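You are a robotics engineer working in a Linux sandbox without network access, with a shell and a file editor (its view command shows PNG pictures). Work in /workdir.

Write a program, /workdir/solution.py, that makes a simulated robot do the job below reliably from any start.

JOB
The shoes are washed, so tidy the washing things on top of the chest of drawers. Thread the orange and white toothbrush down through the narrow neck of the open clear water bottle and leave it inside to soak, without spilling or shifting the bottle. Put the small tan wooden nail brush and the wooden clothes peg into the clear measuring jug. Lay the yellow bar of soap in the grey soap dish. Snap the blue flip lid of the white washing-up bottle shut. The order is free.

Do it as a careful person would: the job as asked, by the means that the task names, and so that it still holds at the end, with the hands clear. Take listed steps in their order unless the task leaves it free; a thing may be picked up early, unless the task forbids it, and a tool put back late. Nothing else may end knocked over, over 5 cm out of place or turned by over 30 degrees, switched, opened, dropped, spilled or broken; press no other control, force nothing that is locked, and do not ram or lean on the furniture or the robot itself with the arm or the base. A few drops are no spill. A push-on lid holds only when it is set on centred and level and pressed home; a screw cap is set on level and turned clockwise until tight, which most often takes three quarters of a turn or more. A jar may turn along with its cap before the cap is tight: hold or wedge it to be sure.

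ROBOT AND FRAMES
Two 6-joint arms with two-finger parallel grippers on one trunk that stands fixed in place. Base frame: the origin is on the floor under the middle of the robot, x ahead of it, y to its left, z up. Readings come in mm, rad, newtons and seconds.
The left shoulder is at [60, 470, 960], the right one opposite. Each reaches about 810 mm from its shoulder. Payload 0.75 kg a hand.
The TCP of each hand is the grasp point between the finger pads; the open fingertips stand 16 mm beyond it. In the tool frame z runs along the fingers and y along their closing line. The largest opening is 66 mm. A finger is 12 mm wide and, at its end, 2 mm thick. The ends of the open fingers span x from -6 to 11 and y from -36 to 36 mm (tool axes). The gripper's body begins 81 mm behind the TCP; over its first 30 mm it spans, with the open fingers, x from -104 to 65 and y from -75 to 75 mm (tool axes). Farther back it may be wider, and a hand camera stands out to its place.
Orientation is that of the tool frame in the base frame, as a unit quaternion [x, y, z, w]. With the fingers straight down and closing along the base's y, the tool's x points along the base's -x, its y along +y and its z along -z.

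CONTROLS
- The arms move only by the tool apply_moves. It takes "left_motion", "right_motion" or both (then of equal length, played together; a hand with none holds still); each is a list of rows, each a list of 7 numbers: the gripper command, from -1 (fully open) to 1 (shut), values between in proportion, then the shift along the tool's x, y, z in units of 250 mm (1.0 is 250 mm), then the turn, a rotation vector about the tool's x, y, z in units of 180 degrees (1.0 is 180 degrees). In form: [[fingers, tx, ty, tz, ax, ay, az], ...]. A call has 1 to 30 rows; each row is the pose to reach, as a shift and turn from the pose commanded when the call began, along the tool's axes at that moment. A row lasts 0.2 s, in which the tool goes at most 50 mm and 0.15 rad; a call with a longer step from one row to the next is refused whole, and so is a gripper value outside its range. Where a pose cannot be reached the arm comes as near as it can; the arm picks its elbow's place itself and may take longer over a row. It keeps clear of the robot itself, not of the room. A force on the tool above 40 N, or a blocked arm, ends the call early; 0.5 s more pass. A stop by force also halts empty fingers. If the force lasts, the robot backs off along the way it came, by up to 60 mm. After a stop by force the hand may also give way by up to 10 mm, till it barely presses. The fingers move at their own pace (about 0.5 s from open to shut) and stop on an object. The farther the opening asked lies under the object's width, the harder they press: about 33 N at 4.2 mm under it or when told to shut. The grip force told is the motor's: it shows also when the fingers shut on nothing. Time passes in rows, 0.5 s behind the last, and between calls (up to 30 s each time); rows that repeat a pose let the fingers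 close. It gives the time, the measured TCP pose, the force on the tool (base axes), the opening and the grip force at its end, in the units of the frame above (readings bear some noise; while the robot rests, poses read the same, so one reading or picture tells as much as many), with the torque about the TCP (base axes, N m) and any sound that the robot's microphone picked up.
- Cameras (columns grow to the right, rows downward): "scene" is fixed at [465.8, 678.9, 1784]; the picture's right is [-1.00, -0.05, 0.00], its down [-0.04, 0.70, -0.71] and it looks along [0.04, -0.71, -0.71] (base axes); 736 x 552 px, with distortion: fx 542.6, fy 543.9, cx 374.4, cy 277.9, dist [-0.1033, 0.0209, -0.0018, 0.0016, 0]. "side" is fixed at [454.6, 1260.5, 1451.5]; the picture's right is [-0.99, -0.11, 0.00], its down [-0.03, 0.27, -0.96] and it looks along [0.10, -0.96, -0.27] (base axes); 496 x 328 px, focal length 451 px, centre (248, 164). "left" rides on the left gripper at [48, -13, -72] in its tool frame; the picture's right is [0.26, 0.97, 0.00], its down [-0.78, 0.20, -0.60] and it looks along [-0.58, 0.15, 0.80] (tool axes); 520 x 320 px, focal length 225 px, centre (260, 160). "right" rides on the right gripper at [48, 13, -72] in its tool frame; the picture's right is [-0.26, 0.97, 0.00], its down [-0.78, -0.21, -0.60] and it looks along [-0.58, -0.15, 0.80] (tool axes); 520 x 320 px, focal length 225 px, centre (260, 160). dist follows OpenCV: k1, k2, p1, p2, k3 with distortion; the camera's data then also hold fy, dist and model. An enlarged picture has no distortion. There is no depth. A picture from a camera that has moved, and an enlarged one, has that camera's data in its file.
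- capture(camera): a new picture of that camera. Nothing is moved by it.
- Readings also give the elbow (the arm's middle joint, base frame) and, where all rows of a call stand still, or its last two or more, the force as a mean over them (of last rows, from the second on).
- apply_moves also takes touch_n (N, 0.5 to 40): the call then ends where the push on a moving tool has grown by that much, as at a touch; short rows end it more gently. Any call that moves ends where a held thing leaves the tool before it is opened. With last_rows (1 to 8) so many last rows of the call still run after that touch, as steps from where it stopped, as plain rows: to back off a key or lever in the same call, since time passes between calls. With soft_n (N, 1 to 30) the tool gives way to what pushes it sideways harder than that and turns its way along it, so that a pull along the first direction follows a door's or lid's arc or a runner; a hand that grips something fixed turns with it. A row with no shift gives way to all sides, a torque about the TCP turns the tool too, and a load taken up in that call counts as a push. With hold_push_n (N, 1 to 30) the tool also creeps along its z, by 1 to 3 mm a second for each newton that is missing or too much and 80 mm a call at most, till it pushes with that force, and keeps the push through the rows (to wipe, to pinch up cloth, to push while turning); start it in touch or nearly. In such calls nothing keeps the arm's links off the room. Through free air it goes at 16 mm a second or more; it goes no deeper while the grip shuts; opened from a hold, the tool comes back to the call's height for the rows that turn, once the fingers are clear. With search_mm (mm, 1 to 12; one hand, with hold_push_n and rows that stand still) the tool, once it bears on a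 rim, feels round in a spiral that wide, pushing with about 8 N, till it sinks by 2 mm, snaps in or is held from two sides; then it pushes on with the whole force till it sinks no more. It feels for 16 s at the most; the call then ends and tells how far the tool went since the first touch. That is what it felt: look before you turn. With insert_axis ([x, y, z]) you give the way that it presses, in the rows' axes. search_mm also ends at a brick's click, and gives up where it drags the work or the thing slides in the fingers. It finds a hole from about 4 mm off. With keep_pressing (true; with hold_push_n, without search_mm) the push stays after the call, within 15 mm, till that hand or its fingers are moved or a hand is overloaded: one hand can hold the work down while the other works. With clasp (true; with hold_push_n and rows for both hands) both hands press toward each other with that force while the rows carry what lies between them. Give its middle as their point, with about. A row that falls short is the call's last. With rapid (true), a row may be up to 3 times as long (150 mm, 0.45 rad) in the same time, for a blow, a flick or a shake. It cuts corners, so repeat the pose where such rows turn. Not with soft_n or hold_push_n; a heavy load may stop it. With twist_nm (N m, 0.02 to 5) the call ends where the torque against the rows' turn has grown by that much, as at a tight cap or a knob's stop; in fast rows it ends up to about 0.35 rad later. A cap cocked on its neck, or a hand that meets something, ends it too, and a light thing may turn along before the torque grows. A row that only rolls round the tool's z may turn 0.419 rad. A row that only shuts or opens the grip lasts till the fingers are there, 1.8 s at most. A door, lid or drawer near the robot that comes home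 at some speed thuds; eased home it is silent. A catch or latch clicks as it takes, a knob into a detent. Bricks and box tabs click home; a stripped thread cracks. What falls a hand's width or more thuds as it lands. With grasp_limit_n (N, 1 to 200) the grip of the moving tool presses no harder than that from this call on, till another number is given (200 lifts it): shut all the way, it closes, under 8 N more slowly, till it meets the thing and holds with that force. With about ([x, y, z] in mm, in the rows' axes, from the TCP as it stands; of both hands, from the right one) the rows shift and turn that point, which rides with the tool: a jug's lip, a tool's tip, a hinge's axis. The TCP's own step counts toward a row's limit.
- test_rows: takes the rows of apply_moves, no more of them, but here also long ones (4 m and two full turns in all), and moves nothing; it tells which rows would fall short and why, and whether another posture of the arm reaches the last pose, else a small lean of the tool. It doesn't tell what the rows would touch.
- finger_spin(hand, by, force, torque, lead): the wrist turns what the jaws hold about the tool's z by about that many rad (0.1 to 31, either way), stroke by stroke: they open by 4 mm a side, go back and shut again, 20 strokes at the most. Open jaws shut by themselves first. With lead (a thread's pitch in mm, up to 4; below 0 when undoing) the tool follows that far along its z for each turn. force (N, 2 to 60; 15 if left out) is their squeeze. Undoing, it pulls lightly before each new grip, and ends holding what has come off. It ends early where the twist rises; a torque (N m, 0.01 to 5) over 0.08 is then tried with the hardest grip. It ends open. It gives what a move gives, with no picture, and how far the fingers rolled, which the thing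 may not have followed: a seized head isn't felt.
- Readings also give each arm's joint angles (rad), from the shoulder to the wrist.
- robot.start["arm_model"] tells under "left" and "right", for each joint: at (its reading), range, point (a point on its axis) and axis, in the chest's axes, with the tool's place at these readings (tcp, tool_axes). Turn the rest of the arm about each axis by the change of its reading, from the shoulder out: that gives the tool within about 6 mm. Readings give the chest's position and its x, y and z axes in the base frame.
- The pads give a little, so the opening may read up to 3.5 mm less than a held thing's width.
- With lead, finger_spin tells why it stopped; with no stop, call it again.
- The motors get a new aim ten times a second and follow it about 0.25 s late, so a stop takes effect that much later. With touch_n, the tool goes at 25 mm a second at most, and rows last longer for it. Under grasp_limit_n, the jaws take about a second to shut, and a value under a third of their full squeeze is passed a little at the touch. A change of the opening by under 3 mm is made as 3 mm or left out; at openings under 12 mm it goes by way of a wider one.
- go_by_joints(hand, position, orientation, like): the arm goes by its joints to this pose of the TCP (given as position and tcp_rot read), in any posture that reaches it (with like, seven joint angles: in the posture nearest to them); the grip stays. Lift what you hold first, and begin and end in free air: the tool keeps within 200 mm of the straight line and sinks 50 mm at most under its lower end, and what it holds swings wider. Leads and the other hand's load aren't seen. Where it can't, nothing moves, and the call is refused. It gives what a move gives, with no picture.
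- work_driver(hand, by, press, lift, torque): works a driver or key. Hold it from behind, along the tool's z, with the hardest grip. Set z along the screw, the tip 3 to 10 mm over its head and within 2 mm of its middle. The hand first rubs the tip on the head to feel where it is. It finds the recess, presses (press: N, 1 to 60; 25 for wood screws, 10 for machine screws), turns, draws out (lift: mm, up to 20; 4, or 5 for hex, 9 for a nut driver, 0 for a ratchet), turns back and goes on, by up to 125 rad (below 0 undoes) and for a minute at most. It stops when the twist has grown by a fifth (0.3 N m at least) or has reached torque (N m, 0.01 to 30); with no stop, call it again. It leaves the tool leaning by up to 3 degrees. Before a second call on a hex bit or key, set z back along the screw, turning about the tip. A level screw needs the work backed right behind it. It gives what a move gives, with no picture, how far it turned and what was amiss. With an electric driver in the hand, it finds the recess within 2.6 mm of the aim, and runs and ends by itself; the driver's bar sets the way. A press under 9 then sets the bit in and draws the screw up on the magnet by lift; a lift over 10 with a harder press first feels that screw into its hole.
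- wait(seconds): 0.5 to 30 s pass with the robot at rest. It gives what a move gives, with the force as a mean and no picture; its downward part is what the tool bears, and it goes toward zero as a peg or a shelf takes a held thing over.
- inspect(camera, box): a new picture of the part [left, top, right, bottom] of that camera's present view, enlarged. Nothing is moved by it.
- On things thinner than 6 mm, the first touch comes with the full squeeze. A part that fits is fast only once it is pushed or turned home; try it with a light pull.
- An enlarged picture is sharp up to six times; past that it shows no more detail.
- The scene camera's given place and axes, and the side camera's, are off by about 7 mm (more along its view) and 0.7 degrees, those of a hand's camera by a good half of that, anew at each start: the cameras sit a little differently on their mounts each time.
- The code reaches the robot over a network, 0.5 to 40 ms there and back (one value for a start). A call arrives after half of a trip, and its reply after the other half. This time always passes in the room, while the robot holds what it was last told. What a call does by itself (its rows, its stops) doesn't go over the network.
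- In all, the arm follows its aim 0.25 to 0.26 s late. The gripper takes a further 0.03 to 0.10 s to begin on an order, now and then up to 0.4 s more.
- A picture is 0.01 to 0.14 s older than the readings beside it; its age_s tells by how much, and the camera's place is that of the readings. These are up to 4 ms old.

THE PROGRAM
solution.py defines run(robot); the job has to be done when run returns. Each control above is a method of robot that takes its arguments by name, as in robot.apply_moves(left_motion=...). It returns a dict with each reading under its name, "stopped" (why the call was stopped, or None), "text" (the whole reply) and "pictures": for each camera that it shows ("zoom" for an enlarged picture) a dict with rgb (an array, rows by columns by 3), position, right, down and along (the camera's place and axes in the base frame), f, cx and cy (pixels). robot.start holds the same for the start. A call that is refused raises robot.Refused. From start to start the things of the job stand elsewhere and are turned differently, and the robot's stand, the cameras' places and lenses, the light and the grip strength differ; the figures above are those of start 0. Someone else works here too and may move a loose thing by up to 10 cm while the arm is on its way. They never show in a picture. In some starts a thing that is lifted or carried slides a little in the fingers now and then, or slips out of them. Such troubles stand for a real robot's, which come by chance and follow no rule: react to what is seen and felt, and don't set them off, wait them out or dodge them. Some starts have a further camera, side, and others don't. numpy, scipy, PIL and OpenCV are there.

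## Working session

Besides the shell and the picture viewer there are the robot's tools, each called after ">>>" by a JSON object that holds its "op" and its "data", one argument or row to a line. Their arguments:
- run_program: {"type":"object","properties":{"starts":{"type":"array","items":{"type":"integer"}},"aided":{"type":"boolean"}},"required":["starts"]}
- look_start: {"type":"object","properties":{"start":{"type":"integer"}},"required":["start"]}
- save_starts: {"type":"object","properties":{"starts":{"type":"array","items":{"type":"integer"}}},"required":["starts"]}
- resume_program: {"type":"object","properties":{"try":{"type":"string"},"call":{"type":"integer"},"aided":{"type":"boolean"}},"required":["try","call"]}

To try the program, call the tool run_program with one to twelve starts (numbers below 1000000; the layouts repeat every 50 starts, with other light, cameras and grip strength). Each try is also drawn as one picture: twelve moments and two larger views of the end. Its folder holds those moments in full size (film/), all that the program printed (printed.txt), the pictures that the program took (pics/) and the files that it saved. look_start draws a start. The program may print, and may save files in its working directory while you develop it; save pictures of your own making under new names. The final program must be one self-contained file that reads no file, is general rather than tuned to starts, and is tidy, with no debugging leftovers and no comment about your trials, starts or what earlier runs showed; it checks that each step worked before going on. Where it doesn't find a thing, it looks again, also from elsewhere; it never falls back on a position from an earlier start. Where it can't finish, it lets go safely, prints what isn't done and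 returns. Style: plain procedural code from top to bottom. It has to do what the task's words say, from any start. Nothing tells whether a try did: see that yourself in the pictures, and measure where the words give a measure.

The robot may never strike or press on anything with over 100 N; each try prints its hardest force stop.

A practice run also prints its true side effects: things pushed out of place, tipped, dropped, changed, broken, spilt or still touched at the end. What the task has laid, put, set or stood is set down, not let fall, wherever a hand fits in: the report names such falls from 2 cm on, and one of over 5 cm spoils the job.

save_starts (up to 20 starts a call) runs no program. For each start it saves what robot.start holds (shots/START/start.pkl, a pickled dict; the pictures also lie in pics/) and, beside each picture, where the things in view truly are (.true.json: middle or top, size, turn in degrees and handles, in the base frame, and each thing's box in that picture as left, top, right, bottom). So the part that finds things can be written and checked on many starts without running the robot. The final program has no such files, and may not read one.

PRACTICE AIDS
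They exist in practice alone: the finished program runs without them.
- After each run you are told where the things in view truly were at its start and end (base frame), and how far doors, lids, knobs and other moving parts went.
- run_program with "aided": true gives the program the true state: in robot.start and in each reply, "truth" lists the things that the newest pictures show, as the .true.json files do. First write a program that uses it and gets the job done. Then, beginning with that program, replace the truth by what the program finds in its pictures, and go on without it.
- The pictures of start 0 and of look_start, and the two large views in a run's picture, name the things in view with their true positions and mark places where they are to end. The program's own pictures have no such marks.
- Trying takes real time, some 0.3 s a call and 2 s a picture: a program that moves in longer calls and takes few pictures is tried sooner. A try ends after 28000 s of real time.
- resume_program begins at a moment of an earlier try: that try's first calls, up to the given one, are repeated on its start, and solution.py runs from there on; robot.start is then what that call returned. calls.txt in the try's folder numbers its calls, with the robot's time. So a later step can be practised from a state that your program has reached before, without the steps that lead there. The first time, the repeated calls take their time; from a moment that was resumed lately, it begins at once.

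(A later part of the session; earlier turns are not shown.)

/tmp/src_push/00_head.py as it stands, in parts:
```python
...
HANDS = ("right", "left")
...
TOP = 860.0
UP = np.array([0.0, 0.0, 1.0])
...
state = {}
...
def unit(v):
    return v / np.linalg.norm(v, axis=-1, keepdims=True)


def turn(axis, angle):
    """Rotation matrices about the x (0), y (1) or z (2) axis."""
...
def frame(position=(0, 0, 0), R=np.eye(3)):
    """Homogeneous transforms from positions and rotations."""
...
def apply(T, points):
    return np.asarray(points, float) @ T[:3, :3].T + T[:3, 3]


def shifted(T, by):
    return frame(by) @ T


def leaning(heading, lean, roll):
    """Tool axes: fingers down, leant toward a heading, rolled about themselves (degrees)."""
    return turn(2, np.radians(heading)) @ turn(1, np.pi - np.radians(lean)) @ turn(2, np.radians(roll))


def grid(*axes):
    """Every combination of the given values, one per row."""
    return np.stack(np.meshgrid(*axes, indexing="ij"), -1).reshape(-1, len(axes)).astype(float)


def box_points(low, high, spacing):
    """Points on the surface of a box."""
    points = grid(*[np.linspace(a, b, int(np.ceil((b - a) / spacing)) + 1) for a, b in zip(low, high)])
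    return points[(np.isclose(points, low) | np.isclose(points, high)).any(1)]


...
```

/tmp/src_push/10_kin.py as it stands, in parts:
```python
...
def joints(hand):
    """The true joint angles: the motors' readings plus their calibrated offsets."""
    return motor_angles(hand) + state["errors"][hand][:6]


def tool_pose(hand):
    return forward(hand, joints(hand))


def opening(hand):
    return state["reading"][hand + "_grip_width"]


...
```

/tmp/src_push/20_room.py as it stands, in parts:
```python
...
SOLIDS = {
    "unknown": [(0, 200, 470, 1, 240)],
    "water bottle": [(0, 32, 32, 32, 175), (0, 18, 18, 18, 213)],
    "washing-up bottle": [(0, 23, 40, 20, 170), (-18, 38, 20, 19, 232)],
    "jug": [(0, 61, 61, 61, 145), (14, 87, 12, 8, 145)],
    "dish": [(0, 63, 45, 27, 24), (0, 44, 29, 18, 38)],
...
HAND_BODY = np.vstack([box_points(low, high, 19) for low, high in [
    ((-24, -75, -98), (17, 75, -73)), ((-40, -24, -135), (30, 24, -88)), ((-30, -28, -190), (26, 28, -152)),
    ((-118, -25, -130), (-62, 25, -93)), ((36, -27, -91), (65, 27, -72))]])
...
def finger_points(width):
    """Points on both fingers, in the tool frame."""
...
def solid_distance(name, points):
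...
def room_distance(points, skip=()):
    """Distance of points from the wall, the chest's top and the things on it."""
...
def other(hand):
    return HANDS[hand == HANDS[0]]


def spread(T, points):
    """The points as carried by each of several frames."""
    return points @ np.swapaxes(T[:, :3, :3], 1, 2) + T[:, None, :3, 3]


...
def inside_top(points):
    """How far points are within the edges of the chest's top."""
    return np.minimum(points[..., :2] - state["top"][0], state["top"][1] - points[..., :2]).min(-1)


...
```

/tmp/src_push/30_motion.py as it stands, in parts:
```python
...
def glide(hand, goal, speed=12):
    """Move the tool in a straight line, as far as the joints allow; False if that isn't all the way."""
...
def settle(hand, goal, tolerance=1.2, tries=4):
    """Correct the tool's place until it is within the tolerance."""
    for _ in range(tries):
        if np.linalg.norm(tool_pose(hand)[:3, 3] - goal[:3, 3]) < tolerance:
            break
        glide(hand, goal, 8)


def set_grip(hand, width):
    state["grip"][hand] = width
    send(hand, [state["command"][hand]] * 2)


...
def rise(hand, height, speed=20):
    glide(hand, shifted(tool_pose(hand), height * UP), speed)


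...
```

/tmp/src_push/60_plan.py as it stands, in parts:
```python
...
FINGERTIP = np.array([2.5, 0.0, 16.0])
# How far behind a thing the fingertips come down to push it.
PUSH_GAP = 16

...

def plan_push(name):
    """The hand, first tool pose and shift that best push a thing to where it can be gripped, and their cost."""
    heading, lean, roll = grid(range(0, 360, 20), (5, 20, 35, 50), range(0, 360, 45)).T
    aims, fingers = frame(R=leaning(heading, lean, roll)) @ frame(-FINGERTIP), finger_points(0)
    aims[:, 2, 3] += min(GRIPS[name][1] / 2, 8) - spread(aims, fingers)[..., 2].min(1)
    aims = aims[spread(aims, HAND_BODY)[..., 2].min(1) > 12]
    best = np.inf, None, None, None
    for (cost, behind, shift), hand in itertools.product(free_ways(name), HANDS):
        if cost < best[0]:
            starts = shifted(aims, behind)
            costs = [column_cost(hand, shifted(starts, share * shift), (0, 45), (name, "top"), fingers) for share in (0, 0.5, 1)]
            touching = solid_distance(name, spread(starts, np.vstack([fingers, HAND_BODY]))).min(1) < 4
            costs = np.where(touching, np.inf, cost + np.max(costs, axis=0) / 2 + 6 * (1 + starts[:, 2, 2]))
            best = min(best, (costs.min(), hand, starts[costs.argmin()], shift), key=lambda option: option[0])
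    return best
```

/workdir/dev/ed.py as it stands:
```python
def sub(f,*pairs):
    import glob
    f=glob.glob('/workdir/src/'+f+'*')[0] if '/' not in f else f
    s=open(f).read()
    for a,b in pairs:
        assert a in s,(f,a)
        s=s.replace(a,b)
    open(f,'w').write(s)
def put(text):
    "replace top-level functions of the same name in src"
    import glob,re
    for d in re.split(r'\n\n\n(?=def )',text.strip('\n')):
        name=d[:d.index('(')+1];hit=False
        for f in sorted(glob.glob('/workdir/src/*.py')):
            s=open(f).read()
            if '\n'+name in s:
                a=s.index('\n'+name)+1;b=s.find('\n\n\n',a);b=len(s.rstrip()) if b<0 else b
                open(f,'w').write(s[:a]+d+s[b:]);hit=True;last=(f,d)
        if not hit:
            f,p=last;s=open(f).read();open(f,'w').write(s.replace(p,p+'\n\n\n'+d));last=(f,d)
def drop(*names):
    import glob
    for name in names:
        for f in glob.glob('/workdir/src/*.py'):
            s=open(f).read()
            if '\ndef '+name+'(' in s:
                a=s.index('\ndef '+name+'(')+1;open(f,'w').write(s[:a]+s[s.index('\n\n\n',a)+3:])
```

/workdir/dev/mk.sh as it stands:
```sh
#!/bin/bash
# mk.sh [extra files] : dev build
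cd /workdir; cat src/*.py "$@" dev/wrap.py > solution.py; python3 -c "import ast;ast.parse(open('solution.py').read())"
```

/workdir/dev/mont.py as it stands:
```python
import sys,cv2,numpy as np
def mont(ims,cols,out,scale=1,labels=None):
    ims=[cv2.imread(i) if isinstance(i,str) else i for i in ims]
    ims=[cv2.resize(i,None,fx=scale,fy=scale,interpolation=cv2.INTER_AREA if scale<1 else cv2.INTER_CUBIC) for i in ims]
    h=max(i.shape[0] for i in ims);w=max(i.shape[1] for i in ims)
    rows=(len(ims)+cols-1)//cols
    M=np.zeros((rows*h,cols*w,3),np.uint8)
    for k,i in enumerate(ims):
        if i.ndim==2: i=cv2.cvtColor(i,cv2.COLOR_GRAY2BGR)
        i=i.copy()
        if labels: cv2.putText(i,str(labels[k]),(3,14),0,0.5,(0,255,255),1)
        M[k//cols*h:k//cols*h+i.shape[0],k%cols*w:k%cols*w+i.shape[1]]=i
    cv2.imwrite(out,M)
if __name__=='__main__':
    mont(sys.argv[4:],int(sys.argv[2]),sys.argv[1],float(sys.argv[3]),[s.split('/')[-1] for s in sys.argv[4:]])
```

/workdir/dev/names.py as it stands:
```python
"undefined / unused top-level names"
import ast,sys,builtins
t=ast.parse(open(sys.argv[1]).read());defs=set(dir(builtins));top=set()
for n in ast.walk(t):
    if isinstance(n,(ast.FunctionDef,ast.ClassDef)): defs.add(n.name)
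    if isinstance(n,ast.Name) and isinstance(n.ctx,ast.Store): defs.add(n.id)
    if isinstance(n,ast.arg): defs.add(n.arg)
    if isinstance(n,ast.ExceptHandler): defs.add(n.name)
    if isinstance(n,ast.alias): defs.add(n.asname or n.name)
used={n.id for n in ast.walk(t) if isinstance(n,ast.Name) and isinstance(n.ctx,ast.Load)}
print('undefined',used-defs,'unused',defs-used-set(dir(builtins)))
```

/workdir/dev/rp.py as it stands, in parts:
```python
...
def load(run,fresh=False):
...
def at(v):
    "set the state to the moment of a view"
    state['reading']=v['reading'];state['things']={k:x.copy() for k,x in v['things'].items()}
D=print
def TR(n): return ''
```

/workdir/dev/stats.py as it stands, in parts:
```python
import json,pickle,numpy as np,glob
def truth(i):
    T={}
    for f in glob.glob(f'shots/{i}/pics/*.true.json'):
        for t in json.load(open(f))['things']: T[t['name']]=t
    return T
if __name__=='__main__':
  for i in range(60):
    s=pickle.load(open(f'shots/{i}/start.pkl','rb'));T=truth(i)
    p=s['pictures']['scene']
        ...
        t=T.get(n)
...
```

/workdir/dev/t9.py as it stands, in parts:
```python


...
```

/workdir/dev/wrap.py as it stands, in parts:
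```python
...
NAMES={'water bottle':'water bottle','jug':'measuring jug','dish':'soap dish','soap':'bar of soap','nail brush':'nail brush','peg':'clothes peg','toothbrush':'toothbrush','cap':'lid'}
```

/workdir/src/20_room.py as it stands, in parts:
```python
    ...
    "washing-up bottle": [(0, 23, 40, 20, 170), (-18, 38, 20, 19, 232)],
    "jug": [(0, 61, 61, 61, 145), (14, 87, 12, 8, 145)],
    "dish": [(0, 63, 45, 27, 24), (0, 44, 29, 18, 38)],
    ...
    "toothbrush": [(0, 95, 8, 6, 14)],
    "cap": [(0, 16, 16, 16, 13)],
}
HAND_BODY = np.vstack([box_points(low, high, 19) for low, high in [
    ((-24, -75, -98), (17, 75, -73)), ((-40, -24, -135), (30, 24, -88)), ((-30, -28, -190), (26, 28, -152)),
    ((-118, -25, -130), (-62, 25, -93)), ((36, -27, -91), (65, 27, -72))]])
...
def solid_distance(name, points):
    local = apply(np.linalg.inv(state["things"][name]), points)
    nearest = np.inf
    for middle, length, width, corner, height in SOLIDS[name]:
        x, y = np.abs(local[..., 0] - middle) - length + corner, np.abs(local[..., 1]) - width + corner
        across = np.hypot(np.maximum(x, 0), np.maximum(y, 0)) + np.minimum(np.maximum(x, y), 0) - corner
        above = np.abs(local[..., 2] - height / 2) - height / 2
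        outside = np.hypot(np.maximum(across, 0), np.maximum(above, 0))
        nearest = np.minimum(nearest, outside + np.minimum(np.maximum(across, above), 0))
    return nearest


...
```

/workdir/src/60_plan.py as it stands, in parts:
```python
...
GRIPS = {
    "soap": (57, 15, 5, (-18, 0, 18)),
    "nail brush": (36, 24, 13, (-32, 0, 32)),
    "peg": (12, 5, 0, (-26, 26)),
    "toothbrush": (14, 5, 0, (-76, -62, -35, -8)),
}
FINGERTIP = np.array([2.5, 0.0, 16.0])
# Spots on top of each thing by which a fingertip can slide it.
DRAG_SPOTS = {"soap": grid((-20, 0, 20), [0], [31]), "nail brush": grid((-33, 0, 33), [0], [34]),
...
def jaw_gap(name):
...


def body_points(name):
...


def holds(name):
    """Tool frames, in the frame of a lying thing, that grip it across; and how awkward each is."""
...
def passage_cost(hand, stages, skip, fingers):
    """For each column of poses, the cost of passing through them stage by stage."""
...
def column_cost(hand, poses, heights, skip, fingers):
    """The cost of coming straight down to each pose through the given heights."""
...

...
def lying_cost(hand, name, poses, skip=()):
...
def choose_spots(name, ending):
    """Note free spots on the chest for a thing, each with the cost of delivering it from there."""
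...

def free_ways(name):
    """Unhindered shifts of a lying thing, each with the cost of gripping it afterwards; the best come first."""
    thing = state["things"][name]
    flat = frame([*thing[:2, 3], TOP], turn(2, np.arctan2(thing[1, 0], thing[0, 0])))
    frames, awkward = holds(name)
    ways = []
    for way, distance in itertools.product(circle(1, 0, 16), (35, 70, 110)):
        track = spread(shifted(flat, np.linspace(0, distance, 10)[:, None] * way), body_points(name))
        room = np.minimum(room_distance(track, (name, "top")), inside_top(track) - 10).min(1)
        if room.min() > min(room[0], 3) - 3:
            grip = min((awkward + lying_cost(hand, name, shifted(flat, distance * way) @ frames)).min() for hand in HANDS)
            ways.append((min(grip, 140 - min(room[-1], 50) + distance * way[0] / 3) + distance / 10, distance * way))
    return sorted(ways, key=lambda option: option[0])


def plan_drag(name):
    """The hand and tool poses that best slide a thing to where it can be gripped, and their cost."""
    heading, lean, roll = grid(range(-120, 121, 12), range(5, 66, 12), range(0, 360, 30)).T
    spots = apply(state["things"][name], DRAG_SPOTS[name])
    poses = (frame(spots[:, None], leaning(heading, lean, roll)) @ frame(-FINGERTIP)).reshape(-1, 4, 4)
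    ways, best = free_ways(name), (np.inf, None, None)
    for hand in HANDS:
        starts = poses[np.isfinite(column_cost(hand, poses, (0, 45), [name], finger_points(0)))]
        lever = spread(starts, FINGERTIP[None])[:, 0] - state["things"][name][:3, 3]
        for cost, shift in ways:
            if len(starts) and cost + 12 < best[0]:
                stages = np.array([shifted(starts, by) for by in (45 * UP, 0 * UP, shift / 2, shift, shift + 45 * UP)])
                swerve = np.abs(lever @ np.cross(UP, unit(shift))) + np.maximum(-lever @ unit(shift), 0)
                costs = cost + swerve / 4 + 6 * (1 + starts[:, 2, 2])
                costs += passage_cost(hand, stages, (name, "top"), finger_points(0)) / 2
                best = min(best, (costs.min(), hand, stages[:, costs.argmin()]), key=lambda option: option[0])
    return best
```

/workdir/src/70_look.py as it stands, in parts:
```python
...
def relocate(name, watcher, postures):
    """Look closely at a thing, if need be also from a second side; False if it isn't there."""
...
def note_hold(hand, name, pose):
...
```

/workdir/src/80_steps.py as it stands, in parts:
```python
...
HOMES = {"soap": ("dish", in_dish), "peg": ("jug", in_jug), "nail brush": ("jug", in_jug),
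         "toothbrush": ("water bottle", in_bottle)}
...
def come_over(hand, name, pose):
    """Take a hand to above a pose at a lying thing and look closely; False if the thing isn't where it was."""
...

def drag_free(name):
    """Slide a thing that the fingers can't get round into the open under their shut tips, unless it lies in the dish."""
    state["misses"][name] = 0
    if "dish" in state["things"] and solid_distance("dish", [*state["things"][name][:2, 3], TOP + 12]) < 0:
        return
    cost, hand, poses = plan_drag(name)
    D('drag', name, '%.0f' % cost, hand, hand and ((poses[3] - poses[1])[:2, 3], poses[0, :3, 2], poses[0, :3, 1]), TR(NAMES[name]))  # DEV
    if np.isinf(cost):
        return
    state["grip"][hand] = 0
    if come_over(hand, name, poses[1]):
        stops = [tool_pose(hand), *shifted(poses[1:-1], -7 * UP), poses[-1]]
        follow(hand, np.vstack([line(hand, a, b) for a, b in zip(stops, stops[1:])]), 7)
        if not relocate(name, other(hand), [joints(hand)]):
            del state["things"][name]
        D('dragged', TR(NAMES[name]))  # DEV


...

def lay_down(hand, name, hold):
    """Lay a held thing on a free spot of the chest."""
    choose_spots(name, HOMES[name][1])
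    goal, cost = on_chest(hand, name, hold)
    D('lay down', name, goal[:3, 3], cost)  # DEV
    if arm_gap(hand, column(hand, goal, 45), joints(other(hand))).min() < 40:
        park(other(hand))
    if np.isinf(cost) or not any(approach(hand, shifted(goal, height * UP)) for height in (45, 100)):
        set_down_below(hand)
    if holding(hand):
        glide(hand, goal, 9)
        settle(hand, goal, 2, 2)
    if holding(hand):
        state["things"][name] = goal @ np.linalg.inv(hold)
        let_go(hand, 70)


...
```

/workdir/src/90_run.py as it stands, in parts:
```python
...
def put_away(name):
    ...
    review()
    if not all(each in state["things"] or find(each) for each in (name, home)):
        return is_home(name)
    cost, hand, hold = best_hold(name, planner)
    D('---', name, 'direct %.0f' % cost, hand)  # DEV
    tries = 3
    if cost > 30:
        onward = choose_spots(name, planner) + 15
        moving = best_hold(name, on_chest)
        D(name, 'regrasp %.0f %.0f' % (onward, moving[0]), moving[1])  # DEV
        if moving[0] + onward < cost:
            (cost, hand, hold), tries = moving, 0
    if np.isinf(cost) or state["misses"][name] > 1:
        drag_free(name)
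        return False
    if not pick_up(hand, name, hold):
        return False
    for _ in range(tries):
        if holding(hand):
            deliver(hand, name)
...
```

```bash
cd /workdir; grep RES runs/$(ls runs | tail -1)/log.txt
```

```text
RES no way
RES no way
RES nail brush 45 135 7 [ 0. 30.] tool [ 1.4 30.2 -6.1] thing [-2. -5.] (-10.0, 0)
RES nail brush 45 135 14 [  0. -30.] tool [  3.5 -33.5  -3.2] thing [1. 1.] (-10.0, 0)
RES nail brush 45 90 14 [30.  0.] tool [35.5 -4.6 -0.1] thing [0. 0.] (-10.0, 0)
RES no way
RES no way
RES no way
RES soap 45 135 7 [ 0. 30.] tool [ 6.  17.1  4.7] thing [ 3. -1.] (48.0, 0)
RES soap 45 135 14 [  0. -30.] tool [ 11.9  -3.  -27.4] thing [-27.  49.] (34.0, 0)
RES soap 45 90 14 [30.  0.] tool [33.   4.1 -2.7] thing [ 2. -1.] (34.0, 11)
RES no way
RES no way
RES no way
RES no way
RES no way
RES no way
RES no way
RES no way
RES no way
RES toothbrush 45 135 7 [ 0. 30.] tool [ 2.8 31.4  2.2] thing [ 6. 22.] (-105.0, 0)
RES toothbrush 45 135 14 [  0. -30.] tool [  0.3 -25.2  -7. ] thing [-12.  -9.] (-103.0, 11)
RES toothbrush 45 90 14 [-30.  -0.] tool [-26.5   1.9  -4.8] thing [2. 0.] (-103.0, 0)
RES no way
RESULT True
```

```bash
cd /workdir; cat > /tmp/e.py <<'EOF'
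import sys,re; sys.path.insert(0,'dev')
from ed import *
s=open('src/60_plan.py').read();a=s.index('# Spots on top');b=s.index('\n\n\n',a)
open('src/60_plan.py','w').write(s[:a]+'''# How far behind a thing the fingertips come down to push it.
PUSH_GAP = 16'''+s[b:])
sub('60',('def plan_drag(','def plan_push('))
sub('80',('def drag_free(','def push_free('))
sub('90',('drag_free(','push_free('))
put('''def free_ways(name):
    """Unhindered pushes for a lying thing, best first: the cost of gripping it after, the start and the shift."""
    thing = state["things"][name]
    flat = frame([*thing[:2, 3], TOP], turn(2, np.arctan2(thing[1, 0], thing[0, 0])))
    frames, awkward = holds(name)
    ways = []
    for side, slant, distance in grid((0, 90, 180, 270), (-1, 0, 1), (30, 55, 85)):
        way = flat[:3, :3] @ turn(2, np.radians(side + slant * (30 if side % 180 else 15)))[:, 0]
        behind = apply(flat, -turn(2, np.radians(side))[:, 0] * SOLIDS[name][0][1:4]) - PUSH_GAP * way
        track = spread(shifted(flat, np.linspace(0, distance, 8)[:, None] * way), body_points(name))
        room = np.minimum(room_distance(track, (name, "top")), inside_top(track) - 10).min(1)
        if room.min() > min(room[0], 3) - 4:
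            grip = min((awkward + lying_cost(hand, name, shifted(flat, distance * way) @ frames)).min() for hand in HANDS)
            if np.isinf(grip) and way[0] < 0.2:
                grip = 140 - min(room[-1], 50) + distance * way[0] / 3
            ways.append((grip + distance / 10 + 3 * abs(slant), behind, (distance + PUSH_GAP) * way))
    return sorted(ways, key=lambda option: option[0])


def plan_push(name):
    """The hand and tool poses that best push a thing to where it can be gripped, and their cost."""
    heading, lean, roll = grid(range(0, 360, 15), range(5, 66, 12), range(0, 360, 30)).T
    aims, fingers = frame(R=leaning(heading, lean, roll)) @ frame(-FINGERTIP), finger_points(0)
    aims[:, 2, 3] += min(GRIPS[name][1] / 2, 8) - spread(aims, fingers)[..., 2].min(1)
    aims = aims[spread(aims, HAND_BODY)[..., 2].min(1) > 12]
    best = np.inf, None, None
    for (cost, behind, shift), hand in itertools.product(free_ways(name), HANDS):
        if cost + 6 < best[0]:
            back = shift - 8 * unit(shift)
            stages = np.array([shifted(aims, behind + by) for by in (45 * UP, 0, shift / 2, shift, back, back + 45 * UP)])
            costs = cost + passage_cost(hand, stages, (name, "top"), fingers) / 2 + 6 * (1 + aims[:, 2, 2])
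            costs[solid_distance(name, spread(stages[1], np.vstack([fingers, HAND_BODY]))).min(1) < 3] = np.inf
            best = min(best, (costs.min(), hand, stages[1:, costs.argmin()]), key=lambda option: option[0])
    return best


def push_free(name):
    """Push a thing that the fingers can't get round into the open with their shut tips, unless it lies in the dish."""
    state["misses"][name] = 0
    if "dish" in state["things"] and solid_distance("dish", [*state["things"][name][:2, 3], TOP + 12]) < 0:
        return
    cost, hand, poses = plan_push(name)
    D('push', name, '%.0f' % cost, hand, hand and ((poses[2] - poses[0])[:2, 3], poses[0, :3, 2]), TR(NAMES[name]))  # DEV
    if np.isinf(cost):
        return
    state["grip"][hand] = 0
    if come_over(hand, name, poses[0]):
        if not all(glide(hand, pose, 8) for pose in poses):
            rise(hand, 45)
        if not relocate(name, other(hand), [joints(hand)]):
            del state["things"][name]
        D('pushed', TR(NAMES[name]))  # DEV
''')
EOF
python3 /tmp/e.py; cat > /tmp/a.py <<'EOF'
import sys; sys.path.insert(0,'/workdir/dev')
from rp import *
for run,n,call in (('020_start231','soap',133),('023_start225','nail brush',22),('021_start35','nail brush',294),('021_start36','nail brush',293),('021_start38','toothbrush',356),('021_start43','nail brush',292),('021_start45','nail brush',239)):
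    V=load(run);t=time.time()
    v=[v for v in V if v['n']>=call and n in v['things']][0];at(v)
    c,h,S=plan_push(n);print(run,n,c,h,h and (S[0,:3,2],(S[2]-S[0])[:2,3]),'%.0fs'%(time.time()-t))
    # twisted pinches
    T=state['things'][n];fr,aw=holds(n);s=''
    for yaw in (-45,-30,-15,15,30,45):
        p=spread(fr,np.array([[2.5,0,11]]))[:,0]*[1,0,0]
        P=T@frame(p,turn(2,np.radians(yaw)))@frame(-p)
        free=room_distance(spread(P,body_points(n)),(n,'top')).min(1)>0
        s+=' %d:%.0f'%(yaw,min(np.where(free,aw+column_cost(h,P@fr,(0,45),(n,'top'),finger_points(min(66,GRIPS[n][0]+30))),np.inf).min() for h in HANDS))
    print('    twist',s)
EOF
python3 /tmp/a.py
```

```text
020_start231 soap 8.76595100927812 right (array([ 0. , -0.1, -1. ]), array([57.3, 83.2])) 1s
    twist  -45:inf -30:41 -15:34 15:35 30:28 45:23
023_start225 nail brush 146.40226228227783 left (array([ 0.5,  0. , -0.9]), array([  0., -71.])) 4s
    twist  -45:inf -30:inf -15:inf 15:inf 30:inf 45:inf
021_start35 nail brush inf None None 2s
    twist  -45:inf -30:inf -15:inf 15:inf 30:inf 45:inf
021_start36 nail brush inf None None 2s
    twist  -45:inf -30:inf -15:inf 15:inf 30:inf 45:inf
021_start38 toothbrush 131.4495633507329 left (array([ 0.5, -0.5, -0.8]), array([  0.3, -46. ])) 2s
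    twist  -45:18 -30:31 -15:inf 15:inf 30:inf 45:inf
021_start43 nail brush inf None None 1s
    twist  -45:inf -30:inf -15:inf 15:inf 30:inf 45:inf
021_start45 nail brush 114.19784346917898 right (array([ 0.7,  0. , -0.8]), array([ 9.5, 70.4])) 2s
    twist  -45:inf -30:inf -15:inf 15:12 30:4 45:6
```

```bash
cd /workdir; for f in runs/01[0-9]*/log.txt runs/02[0-3]*/log.txt; do grep -B4 'stop .*left the tool' $f | grep 'grasp miss\|bring\|stop\|lay down' | sed 's/(.*//; s/\[-\? \?[0-9]*\..*//' | tr '\n' ' ' | sed "s|^|$(dirname $f | cut -c6-) |; s/\$/\n/"; done
```

```text
019_start26 [87 159s] grasp miss  [89 162s] bring soap cost 2  [90 165s] stop right stopped in row 6  
020_start225 [178 341s] grasp miss  [180 344s] bring nail brush cost 45  [181 348s] stop left stopped in row 12  
020_start228 [177 365s] grasp miss  [179 368s] stop left stopped in row 5  
020_start229 [177 318s] grasp miss  [179 322s] stop left stopped in row 5  [255 460s] grasp miss  [257 463s] bring toothbrush cost 7  [258 466s] stop left stopped in row 7  
020_start231 [87 162s] grasp miss  [89 164s] bring soap cost 3  [90 168s] stop right stopped in row 11  
021_start35 [62 114s] grasp miss  [64 118s] bring soap cost 7  [65 119s] stop right stopped in row 1  
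021_start39 [289 597s] grasp miss  [291 600s] bring nail brush cost 40  [292 602s] stop left stopped in row 5  
021_start41 [112 191s] grasp miss  [114 194s] bring soap cost 1  [115 196s] stop right stopped in row 6  [473 752s] grasp miss  [475 754s] bring toothbrush cost 8  [476 757s] stop right stopped in row 7  
021_start43 [58 115s] grasp miss  [60 118s] bring soap cost 3  [61 120s] stop right stopped in row 6  
023_start225 [62 534s] grasp miss  [64 538s] stop left stopped in row 5  
```

```bash
cd /workdir; cat > /tmp/e.py <<'EOF'
import sys,re; sys.path.insert(0,'dev')
from ed import *
sub('20',('''"jug": [(0, 61, 61, 61, 145), (14, 87, 12, 8, 145)],''','''"jug": [(0, 61, 61, 61, 145), (17, 90, 15, 8, 145)],'''),
('''    "cap": [(0, 16, 16, 16, 13)],
}
''','''    "cap": [(0, 16, 16, 16, 13)],
}
JUG_TAPER = 0.075
'''),
('''        above = np.abs(local[..., 2] - height / 2) - height / 2
''','''        across += (name == "jug") * JUG_TAPER * np.maximum(height - local[..., 2], 0)
        above = np.abs(local[..., 2] - height / 2) - height / 2
'''))
put('''def jaw_gap(name, skewed=False):
    return min(GRIPS[name][0] + 18 + 12 * skewed, 66)


def body_points(name):
    _, length, width, _, height = SOLIDS[name][0]
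    return box_points((-length, -width, 0), (length, width, height), 20)


def twisted(hold, angle):
    """A hold turned about the upright through the place that it pinches."""
    pinch = (hold @ [2.5, 0, 11, 1])[..., :3] * [1, 0, 0]
    return frame(pinch, turn(2, angle)) @ frame(-pinch) @ hold


def skew(hold):
    """The angle by which the closing fingers will turn a thing until it lies square to them."""
    return np.arctan(-hold[..., 0, 1] / hold[..., 1, 1])


def squared(hold):
    return twisted(hold, -skew(hold))


def holds(name, skewed=False):
    """Tool frames, in the frame of a lying thing, that grip it across or askew; and how awkward each is."""
    width, height, tips, places = GRIPS[name]
    yaws = np.radians(range(-45, 46, 15) if skewed else [0])
    along, pitch, tilt, flip, yaw = grid(places, range(-50, 51, 10), (-14, -7, 0, 7, 14), (0, np.pi), yaws).T
    R = turn(0, np.radians(tilt)) @ turn(1, np.pi - np.radians(pitch)) @ turn(2, flip)
    corner = 5 * np.abs(R[:, 2, 0]) + (width / 2 + 1) * np.abs(R[:, 2, 1])
    depth = np.minimum((height - tips - corner) / -R[:, 2, 2], 12)
    pinch = np.c_[np.full_like(depth, 2.5), 0 * depth, 16 - depth]
    frames = twisted(frame(np.c_[along, 0 * along, np.full_like(along, height)], R) @ frame(-pinch), yaw)
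    possible = (spread(frames, HAND_BODY)[..., 2].min(1) > 9) & (width + 14 * np.abs(np.sin(yaw)) < 58 * np.cos(yaw))
    awkward = (tilt / 3.5) ** 2 + (pitch / 25) ** 2 + (5 * yaw) ** 2 + (name == "soap") * np.abs(along) / 4
    return frames[possible], awkward[possible]


def lying_cost(hand, name, poses):
    return column_cost(hand, poses, (0, 45), (name, "top"), finger_points(jaw_gap(name)))


def taking_cost(hand, name, frames, fingers):
    """The cost of each hold on a thing as it lies; on one that the dish props up, high holds are best."""
    thing = state["things"][name]
    if np.allclose(thing[2], [0, 0, 1, TOP], atol=0.01):
        return column_cost(hand, thing @ frames, (0, 45), (name, "top"), fingers)
    lowest = spread(thing @ frames, np.vstack([fingers, HAND_BODY]))[..., 2].min(1) - TOP
    depth_cost = np.where(lowest > 0, 0.8 * np.maximum(28 - lowest, 0), np.inf)
    return depth_cost + column_cost(hand, thing @ frames, (0, 45), (name, "top", "dish"), fingers)


def best_hold(name, ending, skewed=False):
    """The hand and hold that best serve both taking a thing and delivering it, and their cost."""
    frames, awkward = holds(name, skewed)
    options = [(cost, hand, index) for hand in HANDS for index, cost in
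               enumerate(awkward + taking_cost(hand, name, frames, finger_points(jaw_gap(name, skewed))))]
    best = np.inf, None, None
    for cost, hand, index in sorted(options):
        if cost < best[0]:
            total = cost + ending(hand, name, squared(frames[index]))[1]
            best = min(best, (total, hand, frames[index]), key=lambda option: option[0])
    return best


def pick_up(hand, name, hold):
    """Take a lying thing; False if it has been moved or the fingers didn't get it."""
    gap = state["grip"][hand] = jaw_gap(name, abs(skew(hold)) > 0.1)
    if not come_over(hand, name, state["things"][name] @ hold):
        return False
    for height in (SOLIDS[name][0][4] + 3, 0):
        grasp = state["things"][name] @ shifted(hold, height * UP)
        glide(hand, grasp, 9)
        settle(hand, grasp, 1.5 + height / 20)
    D('grasp miss', tool_pose(hand)[:3, 3] - grasp[:3, 3], 'skew %.0f' % np.degrees(skew(hold)))  # DEV
    if np.linalg.norm(tool_pose(hand)[:3, 3] - grasp[:3, 3]) < 5:
        set_grip(hand, 0)
    if not -7 < opening(hand) - GRIPS[name][0] < 3 + 20 * abs(skew(hold)):
        D('bad width', opening(hand))  # DEV
        state["misses"][name] += 1
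        set_grip(hand, gap)
        rise(hand, 50)
        return False
    state["misses"][name] = 0
    note_hold(hand, name, state["things"].pop(name) @ hold @ np.linalg.inv(squared(hold)))
    rise(hand, 50)
    return True
''')
drop('propped')
sub('90',('''        moving = best_hold(name, on_chest)
''','''        moving = best_hold(name, on_chest)
        if np.isinf(moving[0]):
            moving = best_hold(name, on_chest, skewed=True)
'''),('lay_down(hand, name, hold)','lay_down(hand, name, squared(hold))'))
EOF
python3 /tmp/e.py; cat > /tmp/a.py <<'EOF'
import sys; sys.path.insert(0,'/workdir/dev')
from rp import *
for run,n,call in (('020_start231','soap',133),('023_start225','nail brush',22),('021_start36','nail brush',293),('021_start38','toothbrush',356),('021_start43','nail brush',292),('021_start45','nail brush',239)):
    V=load(run);t=time.time()
    v=[v for v in V if v['n']>=call and n in v['things']][0];at(v)
    c,h,S=plan_push(n);print(run,n,c,h,h and (S[0,:3,2],(S[2]-S[0])[:2,3]),'%.0fs'%(time.time()-t))
    choose_spots(n,HOMES[n][1]);c,h,G=best_hold(n,on_chest,True);print('    ',c,h,h and (np.degrees(skew(G)),squared(G)[:3,3]),'%.0fs'%(time.time()-t))
EOF
python3 /tmp/a.py
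```

```text
020_start231 soap 8.76595100927812 right (array([ 0. , -0.1, -1. ]), array([57.3, 83.2])) 1s
     33.58992604607079 right (-0.0, array([-21.6,   1.4,  26.1])) 2s
023_start225 nail brush 138.00312399371796 left (array([ 0.5,  0. , -0.9]), array([  0., -71.])) 3s
     42.90612175258592 left (29.999999999999996, array([-37.5,   2.5,  34.2])) 6s
021_start36 nail brush inf None None 2s
     inf None None 6s
021_start38 toothbrush 131.4495633507329 left (array([ 0.5, -0.5, -0.8]), array([  0.3, -46. ])) 2s
     33.760121933580685 right (-45.0, array([-15.6,   1.4,  17.9])) 3s
021_start43 nail brush inf None None 2s
     inf None None 5s
021_start45 nail brush 109.3483897007998 right (array([ 0.7,  0. , -0.8]), array([ 9.5, 70.4])) 2s
     10.853891945200942 right (29.999999999999996, array([34.1, -0. , 29. ])) 5s
```

```bash
cd /workdir; cat > /tmp/a.py <<'EOF'
import sys; sys.path.insert(0,'/workdir/dev')
from rp import *
run,n,call='023_start225','nail brush',22
V=load(run);v=[v for v in V if v['n']>=call and n in v['things']][0];at(v)
print({k:(x[:2,3],round(np.degrees(np.arctan2(x[1,0],x[0,0])))) for k,x in state['things'].items()})
heading, lean, roll = grid(range(0, 360, 15), range(5, 66, 12), range(0, 360, 30)).T
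aims, fingers = frame(R=leaning(heading, lean, roll)) @ frame(-FINGERTIP), finger_points(0)
aims[:, 2, 3] += 8 - spread(aims, fingers)[..., 2].min(1)
for c,b,s in free_ways(n)[:14]:
    o=''
    for h in HANDS:
        ok=solid_distance(n, spread(shifted(aims,b), np.vstack([fingers, HAND_BODY]))).min(1) >= 3
        A=[np.isfinite(column_cost(h,shifted(aims,b+k*s),(0,45),(n,'top'),fingers))&ok for k in (0,.5,1)];o+=' %s %s %d'%(h,np.sum(A,1),np.all(A,0).sum())
    print('%.0f'%c,s[:2],o)
EOF
python3 /tmp/a.py
```

```text
{'toothbrush': (array([484.8,   1.5]), -107), 'dish': (array([ 442.8, -322. ]), 50), 'jug': (array([628.3,  87.6]), 80), 'water bottle': (array([585.6, -80.7]), 0), 'washing-up bottle': (array([ 640.5, -303. ]), 0), 'cap': (array([703.4, -53.9]), 0), 'nail brush': (array([557.6,  69.9]), -75)}
7 [-18.4  68.6]  right [ 5 18 11] 0 left [ 0  6 11] 0
9 [-26.1  97.6]  right [ 5 21  2] 0 left [ 0 10 20] 0
10 [-68.6  18.4]  right [0 0 0] 0 left [0 0 0] 0
10 [-35.5  61.5]  right [ 2 18 22] 0 left [0 2 7] 0
12 [-97.6  26.1]  right [0 0 0] 0 left [ 0  0 25] 0
12 [-50.5  87.5]  right [ 2 25  0] 0 left [0 3 0] 0
13 [-11.9  44.4]  right [ 5 11 21] 1 left [ 0  2 10] 0
13 [-23.   39.8]  right [ 2  9 24] 1 left [0 3 3] 0
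21 [-44.4  11.9]  right [0 0 0] 0 left [0 0 0] 0
22 [-97.6 -26.1]  right [0 0 0] 0 left [0 0 0] 0
22 [-68.6 -18.4]  right [0 0 0] 0 left [0 0 0] 0
24 [-44.4 -11.9]  right [0 0 0] 0 left [0 0 0] 0
26 [-71.4 -71.4]  right [0 0 0] 0 left [0 0 0] 0
31 [-50.2 -50.2]  right [0 0 0] 0 left [0 0 0] 0
```

```bash
cd /workdir; sed -i 's/(0.4,1) if name==.soap. else (0.2,0.75)/(0.6,0.95) if name=="soap" else (0.2,0.7)/' dev/t9.py; dev/mk.sh dev/t9.py; python3 dev/names.py solution.py
```

```text
undefined set() unused {None, 'note', 'TP', '_', '__getattr__', 'rebegin', '__init__'}
```

>>> {"op": "run_program", "data": {
  "starts": [35,36,38,43,45,46,48,49],
  "aided": true
}}

```text
start 35: the program ran to its end; ended at 1031 s after 643 calls; force stops 0; side effects: none; picture: runs/025_start35/film.png
truly, at the start (base frame, mm): toothbrush middle [494.0, 18.0, 868.0], turned -73.0 degrees; water bottle middle [510.0, -129.0, 966.0], turned 160.0 degrees; clothes peg middle [376.0, 127.0, 865.0], turned -50.0 degrees; measuring jug middle [571.0, 214.0, 932.0], turned 14.0 degrees; nail brush middle [376.0, -25.0, 877.0], turned 34.0 degrees; washing up bottle flip lid middle [600.0, -300.0, 1074.0], turned to 150.0 degrees (shut 0.0, open 150.0); bar of soap middle [368.0, -132.0, 875.0], turned 106.0 degrees; soap dish middle [527.0, -276.0, 872.0], turned -81.0 degrees; washing up bottle middle [640.0, -300.0, 963.0], turned 90.0 degrees; light switch rocker middle [736.0, -480.0, 1243.0], turned to 7.0 degrees (shut -7.0, open 7.0)
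truly, at the end (base frame, mm): toothbrush middle [511.0, -125.0, 959.0], turned 81.0 degrees; water bottle middle [510.0, -129.0, 966.0], turned 159.0 degrees; clothes peg middle [563.0, 211.0, 870.0], turned -177.0 degrees; measuring jug middle [571.0, 214.0, 932.0], turned 15.0 degrees; nail brush middle [689.0, 180.0, 877.0], turned -95.0 degrees; washing up bottle flip lid middle [600.0, -300.0, 1074.0], turned to 150.0 degrees (shut 0.0, open 150.0); bar of soap middle [525.0, -278.0, 884.0], turned 100.0 degrees; soap dish middle [525.0, -279.0, 872.0], turned -84.0 degrees
truly, parts that move: washing up bottle flip lid turns from 0 (shut) to 150 (open) degrees: 150 at the start, 150 to 150 on the way, 150 at the end; light switch rocker turns from -7 (shut) to 7 (open) degrees: 7 at the start, 7 to 7 on the way, 7 at the end; top chest drawer slides from 0 (shut) to 313 (open) mm: 0 at the start, 0 to 0 on the way, 0 at the end; second chest drawer slides from 0 (shut) to 313 (open) mm: 0 at the start, 0 to 0 on the way, 0 at the end
Not done: nail brush
 real 2344s cpu 348s

start 36: the program ran to its end; ended at 837 s after 451 calls; force stops 0; side effects: none; picture: runs/025_start36/film.png
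truly, at the start (base frame, mm): toothbrush middle [479.0, -15.0, 868.0], turned -87.0 degrees; water bottle middle [586.0, -27.0, 966.0], turned 99.0 degrees; clothes peg middle [341.0, 238.0, 865.0], turned 68.0 degrees; measuring jug middle [650.0, 208.0, 932.0], turned -136.0 degrees; nail brush middle [373.0, 75.0, 877.0], turned -104.0 degrees; washing up bottle flip lid middle [600.0, -300.0, 1074.0], turned to 150.0 degrees (shut 0.0, open 150.0); bar of soap middle [370.0, -127.0, 875.0], turned 5.0 degrees; soap dish middle [528.0, -289.0, 872.0], turned 126.0 degrees; washing up bottle middle [640.0, -300.0, 963.0], turned 90.0 degrees; light switch rocker middle [736.0, -480.0, 1243.0], turned to 7.0 degrees (shut -7.0, open 7.0)
truly, at the end (base frame, mm): toothbrush middle [584.0, -25.0, 959.0], turned 136.0 degrees; water bottle middle [586.0, -27.0, 966.0], turned 99.0 degrees; clothes peg middle [674.0, 228.0, 870.0], turned 144.0 degrees; measuring jug middle [650.0, 209.0, 932.0], turned -136.0 degrees; nail brush middle [658.0, 221.0, 891.0], turned 62.0 degrees; washing up bottle flip lid middle [600.0, -300.0, 1074.0], turned to 150.0 degrees (shut 0.0, open 150.0); bar of soap middle [529.0, -291.0, 884.0], turned -53.0 degrees; soap dish middle [527.0, -289.0, 872.0], turned 126.0 degrees
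truly, parts that move: washing up bottle flip lid turns from 0 (shut) to 150 (open) degrees: 150 at the start, 150 to 150 on the way, 150 at the end; light switch rocker turns from -7 (shut) to 7 (open) degrees: 7 at the start, 7 to 7 on the way, 7 at the end; top chest drawer slides from 0 (shut) to 313 (open) mm: 0 at the start, 0 to 0 on the way, 0 at the end; second chest drawer slides from 0 (shut) to 313 (open) mm: 0 at the start, 0 to 0 on the way, 0 at the end
All done.
 real 1770s cpu 194s

start 38: the program ran to its end; ended at 806 s after 453 calls; force stops 0; side effects: none; picture: runs/025_start38/film.png
truly, at the start (base frame, mm): toothbrush middle [458.0, -51.0, 868.0], turned -11.0 degrees; water bottle middle [673.0, -140.0, 966.0], turned -145.0 degrees; clothes peg middle [437.0, 263.0, 865.0], turned 9.0 degrees; measuring jug middle [674.0, 252.0, 932.0], turned -93.0 degrees; nail brush middle [399.0, 118.0, 877.0], turned 153.0 degrees; washing up bottle flip lid middle [600.0, -250.0, 1074.0], turned to 150.0 degrees (shut 0.0, open 150.0); bar of soap middle [396.0, -200.0, 875.0], turned -44.0 degrees; soap dish middle [526.0, -186.0, 872.0], turned 5.0 degrees; light switch rocker middle [736.0, -430.0, 1243.0], turned to 7.0 degrees (shut -7.0, open 7.0)
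truly, at the end (base frame, mm): toothbrush middle [667.0, -138.0, 959.0], turned 161.0 degrees; water bottle middle [673.0, -140.0, 966.0], turned -145.0 degrees; clothes peg middle [677.0, 264.0, 869.0], turned 149.0 degrees; measuring jug middle [676.0, 251.0, 932.0], turned -94.0 degrees; nail brush middle [677.0, 265.0, 891.0], turned 164.0 degrees; washing up bottle flip lid middle [600.0, -250.0, 1074.0], turned to 150.0 degrees (shut 0.0, open 150.0); bar of soap middle [526.0, -185.0, 884.0], turned 5.0 degrees; soap dish middle [526.0, -186.0, 872.0], turned 5.0 degrees
truly, parts that move: washing up bottle flip lid turns from 0 (shut) to 150 (open) degrees: 150 at the start, 150 to 150 on the way, 150 at the end; light switch rocker turns from -7 (shut) to 7 (open) degrees: 7 at the start, 7 to 7 on the way, 7 at the end; top chest drawer slides from 0 (shut) to 313 (open) mm: 0 at the start, 0 to 0 on the way, 0 at the end; second chest drawer slides from 0 (shut) to 313 (open) mm: 0 at the start, 0 to 0 on the way, 0 at the end
All done.
 real 1751s cpu 216s

start 43: the program ran to its end; ended at 806 s after 445 calls; force stops 0; side effects: none; picture: runs/025_start43/film.png
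truly, at the start (base frame, mm): toothbrush middle [506.0, -84.0, 868.0], turned -111.0 degrees; water bottle middle [613.0, -171.0, 966.0], turned 113.0 degrees; clothes peg middle [516.0, 103.0, 865.0], turned 104.0 degrees; measuring jug middle [664.0, 89.0, 933.0], turned -176.0 degrees; nail brush middle [360.0, -82.0, 877.0], turned 120.0 degrees; washing up bottle flip lid middle [600.0, -400.0, 1074.0], turned to 150.0 degrees (shut 0.0, open 150.0); bar of soap middle [400.0, -213.0, 875.0], turned -81.0 degrees; soap dish middle [528.0, -414.0, 872.0], turned -24.0 degrees; washing up bottle middle [640.0, -400.0, 963.0], turned 90.0 degrees
truly, at the end (base frame, mm): toothbrush middle [609.0, -173.0, 958.0], turned -59.0 degrees; water bottle middle [613.0, -171.0, 966.0], turned 113.0 degrees; clothes peg middle [654.0, 107.0, 898.0], turned 152.0 degrees; measuring jug middle [663.0, 89.0, 932.0], turned -174.0 degrees; nail brush middle [672.0, 100.0, 909.0], turned -35.0 degrees; washing up bottle flip lid middle [600.0, -400.0, 1074.0], turned to 150.0 degrees (shut 0.0, open 150.0); bar of soap middle [530.0, -408.0, 884.0], turned -25.0 degrees; soap dish middle [531.0, -413.0, 872.0], turned -26.0 degrees
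truly, parts that move: washing up bottle flip lid turns from 0 (shut) to 150 (open) degrees: 150 at the start, 150 to 150 on the way, 150 at the end; light switch rocker turns from -7 (shut) to 7 (open) degrees: 7 at the start, 7 to 7 on the way, 7 at the end; top chest drawer slides from 0 (shut) to 313 (open) mm: 0 at the start, 0 to 0 on the way, 0 at the end; second chest drawer slides from 0 (shut) to 313 (open) mm: 0 at the start, 0 to 0 on the way, 0 at the end
All done.
 real 1704s cpu 185s

start 45: the program ran to its end; ended at 765 s after 387 calls; force stops 0; side effects: none; picture: runs/025_start45/film.png
truly, at the start (base frame, mm): toothbrush middle [514.0, -187.0, 868.0], turned 123.0 degrees; water bottle middle [630.0, -157.0, 966.0], turned -6.0 degrees; clothes peg middle [357.0, -8.0, 865.0], turned 27.0 degrees; measuring jug middle [608.0, 119.0, 932.0], turned -5.0 degrees; nail brush middle [471.0, 4.0, 877.0], turned -3.0 degrees; washing up bottle flip lid middle [600.0, -400.0, 1074.0], turned to 150.0 degrees (shut 0.0, open 150.0); bar of soap middle [350.0, -294.0, 875.0], turned -111.0 degrees; soap dish middle [442.0, -437.0, 872.0], turned -100.0 degrees; washing up bottle middle [640.0, -400.0, 963.0], turned 90.0 degrees
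truly, at the end (base frame, mm): toothbrush middle [627.0, -160.0, 959.0], turned -129.0 degrees; water bottle middle [630.0, -157.0, 966.0], turned -6.0 degrees; clothes peg middle [622.0, 100.0, 899.0], turned -38.0 degrees; measuring jug middle [610.0, 118.0, 932.0], turned -4.0 degrees; nail brush middle [607.0, 115.0, 910.0], turned -38.0 degrees; washing up bottle flip lid middle [600.0, -400.0, 1074.0], turned to 150.0 degrees (shut 0.0, open 150.0); bar of soap middle [439.0, -437.0, 884.0], turned -99.0 degrees; soap dish middle [440.0, -436.0, 872.0], turned -98.0 degrees; washing up bottle middle [640.0, -400.0, 963.0], turned 90.0 degrees
truly, parts that move: washing up bottle flip lid turns from 0 (shut) to 150 (open) degrees: 150 at the start, 150 to 150 on the way, 150 at the end; light switch rocker turns from -7 (shut) to 7 (open) degrees: 7 at the start, 7 to 7 on the way, 7 at the end; top chest drawer slides from 0 (shut) to 313 (open) mm: 0 at the start, 0 to 0 on the way, 0 at the end; second chest drawer slides from 0 (shut) to 313 (open) mm: 0 at the start, 0 to 0 on the way, 0 at the end
All done.
 real 1569s cpu 182s

start 46: the program ran to its end; ended at 1077 s after 573 calls; force stops 0; side effects: none; picture: runs/025_start46/film.png
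truly, at the start (base frame, mm): toothbrush middle [460.0, 24.0, 868.0], turned 86.0 degrees; water bottle middle [648.0, -152.0, 966.0], turned 145.0 degrees; clothes peg middle [452.0, 181.0, 865.0], turned 26.0 degrees; measuring jug middle [656.0, 119.0, 932.0], turned 148.0 degrees; nail brush middle [367.0, -35.0, 877.0], turned -139.0 degrees; washing up bottle flip lid middle [600.0, -300.0, 1074.0], turned to 150.0 degrees (shut 0.0, open 150.0); bar of soap middle [493.0, -142.0, 875.0], turned 140.0 degrees; soap dish middle [399.0, -335.0, 872.0], turned 144.0 degrees; washing up bottle middle [640.0, -300.0, 963.0], turned 90.0 degrees; light switch rocker middle [736.0, -480.0, 1243.0], turned to 7.0 degrees (shut -7.0, open 7.0)
truly, at the end (base frame, mm): toothbrush middle [644.0, -154.0, 959.0], turned -159.0 degrees; water bottle middle [648.0, -152.0, 966.0], turned 145.0 degrees; clothes peg middle [645.0, 134.0, 899.0], turned -44.0 degrees; measuring jug middle [656.0, 119.0, 932.0], turned 148.0 degrees; nail brush middle [687.0, 93.0, 910.0], turned 2.0 degrees; washing up bottle flip lid middle [600.0, -300.0, 1074.0], turned to 150.0 degrees (shut 0.0, open 150.0); bar of soap middle [399.0, -332.0, 884.0], turned 145.0 degrees; soap dish middle [397.0, -335.0, 872.0], turned 144.0 degrees; washing up bottle middle [640.0, -300.0, 963.0], turned 90.0 degrees
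truly, parts that move: washing up bottle flip lid turns from 0 (shut) to 150 (open) degrees: 150 at the start, 150 to 150 on the way, 150 at the end; light switch rocker turns from -7 (shut) to 7 (open) degrees: 7 at the start, 7 to 7 on the way, 7 at the end; top chest drawer slides from 0 (shut) to 313 (open) mm: 0 at the start, 0 to 0 on the way, 0 at the end; second chest drawer slides from 0 (shut) to 313 (open) mm: 0 at the start, 0 to 0 on the way, 0 at the end
All done.
 real 2164s cpu 273s

start 48: the program ran to its end; ended at 2138 s after 1088 calls; force stops 0; side effects: none; picture: runs/025_start48/film.png
truly, at the start (base frame, mm): toothbrush middle [488.0, 52.0, 868.0], turned -109.0 degrees; water bottle middle [592.0, -34.0, 966.0], turned 125.0 degrees; clothes peg middle [463.0, 260.0, 865.0], turned 157.0 degrees; measuring jug middle [665.0, 193.0, 932.0], turned 80.0 degrees; nail brush middle [346.0, 81.0, 877.0], turned 60.0 degrees; washing up bottle flip lid middle [600.0, -300.0, 1074.0], turned to 150.0 degrees (shut 0.0, open 150.0); bar of soap middle [386.0, -298.0, 875.0], turned -79.0 degrees; soap dish middle [513.0, -307.0, 872.0], turned 68.0 degrees; washing up bottle middle [640.0, -300.0, 963.0], turned 90.0 degrees; light switch rocker middle [736.0, -480.0, 1243.0], turned to 7.0 degrees (shut -7.0, open 7.0)
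truly, at the end (base frame, mm): toothbrush middle [590.0, -39.0, 959.0], turned -114.0 degrees; water bottle middle [592.0, -34.0, 966.0], turned 125.0 degrees; clothes peg middle [625.0, -6.0, 865.0], turned 138.0 degrees; measuring jug middle [665.0, 193.0, 932.0], turned 80.0 degrees; nail brush middle [422.0, 81.0, 878.0], turned 30.0 degrees; washing up bottle flip lid middle [600.0, -300.0, 1074.0], turned to 150.0 degrees (shut 0.0, open 150.0); bar of soap middle [512.0, -305.0, 884.0], turned -112.0 degrees; soap dish middle [513.0, -307.0, 872.0], turned 68.0 degrees
truly, parts that move: washing up bottle flip lid turns from 0 (shut) to 150 (open) degrees: 150 at the start, 150 to 150 on the way, 150 at the end; light switch rocker turns from -7 (shut) to 7 (open) degrees: 7 at the start, 7 to 7 on the way, 7 at the end; top chest drawer slides from 0 (shut) to 313 (open) mm: 0 at the start, 0 to 0 on the way, 0 at the end; second chest drawer slides from 0 (shut) to 313 (open) mm: 0 at the start, 0 to 0 on the way, 0 at the end
Not done: peg, nail brush
 real 4485s cpu 362s

start 49: the program ran to its end; ended at 971 s after 574 calls; force stops 0; side effects: water bottle/cap was pushed out of place; picture: runs/025_start49/film.png
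truly, at the start (base frame, mm): toothbrush middle [428.0, -39.0, 868.0], turned -63.0 degrees; water bottle middle [546.0, 15.0, 966.0], turned -16.0 degrees; clothes peg middle [402.0, 251.0, 865.0], turned -92.0 degrees; measuring jug middle [679.0, 161.0, 932.0], turned -100.0 degrees; nail brush middle [369.0, 128.0, 877.0], turned 60.0 degrees; washing up bottle flip lid middle [600.0, -300.0, 1074.0], turned to 150.0 degrees (shut 0.0, open 150.0); bar of soap middle [380.0, -180.0, 875.0], turned -180.0 degrees; soap dish middle [445.0, -284.0, 872.0], turned -17.0 degrees; washing up bottle middle [640.0, -300.0, 963.0], turned 90.0 degrees; light switch rocker middle [736.0, -480.0, 1243.0], turned to 7.0 degrees (shut -7.0, open 7.0)
truly, at the end (base frame, mm): toothbrush middle [637.0, -16.0, 868.0], turned 28.0 degrees; water bottle middle [540.0, 14.0, 966.0], turned -33.0 degrees; clothes peg middle [686.0, 196.0, 870.0], turned 160.0 degrees; measuring jug middle [679.0, 161.0, 932.0], turned -101.0 degrees; nail brush middle [685.0, 173.0, 890.0], turned 36.0 degrees; washing up bottle flip lid middle [600.0, -300.0, 1074.0], turned to 150.0 degrees (shut 0.0, open 150.0); bar of soap middle [444.0, -285.0, 884.0], turned 162.0 degrees; soap dish middle [445.0, -284.0, 872.0], turned -17.0 degrees; washing up bottle middle [640.0, -300.0, 963.0], turned 90.0 degrees
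truly, parts that move: washing up bottle flip lid turns from 0 (shut) to 150 (open) degrees: 150 at the start, 150 to 150 on the way, 150 at the end; light switch rocker turns from -7 (shut) to 7 (open) degrees: 7 at the start, 7 to 7 on the way, 7 at the end; top chest drawer slides from 0 (shut) to 313 (open) mm: 0 at the start, 0 to 0 on the way, 0 at the end; second chest drawer slides from 0 (shut) to 313 (open) mm: 0 at the start, 0 to 0 on the way, 0 at the end
Not done: toothbrush
 real 2105s cpu 272s
```

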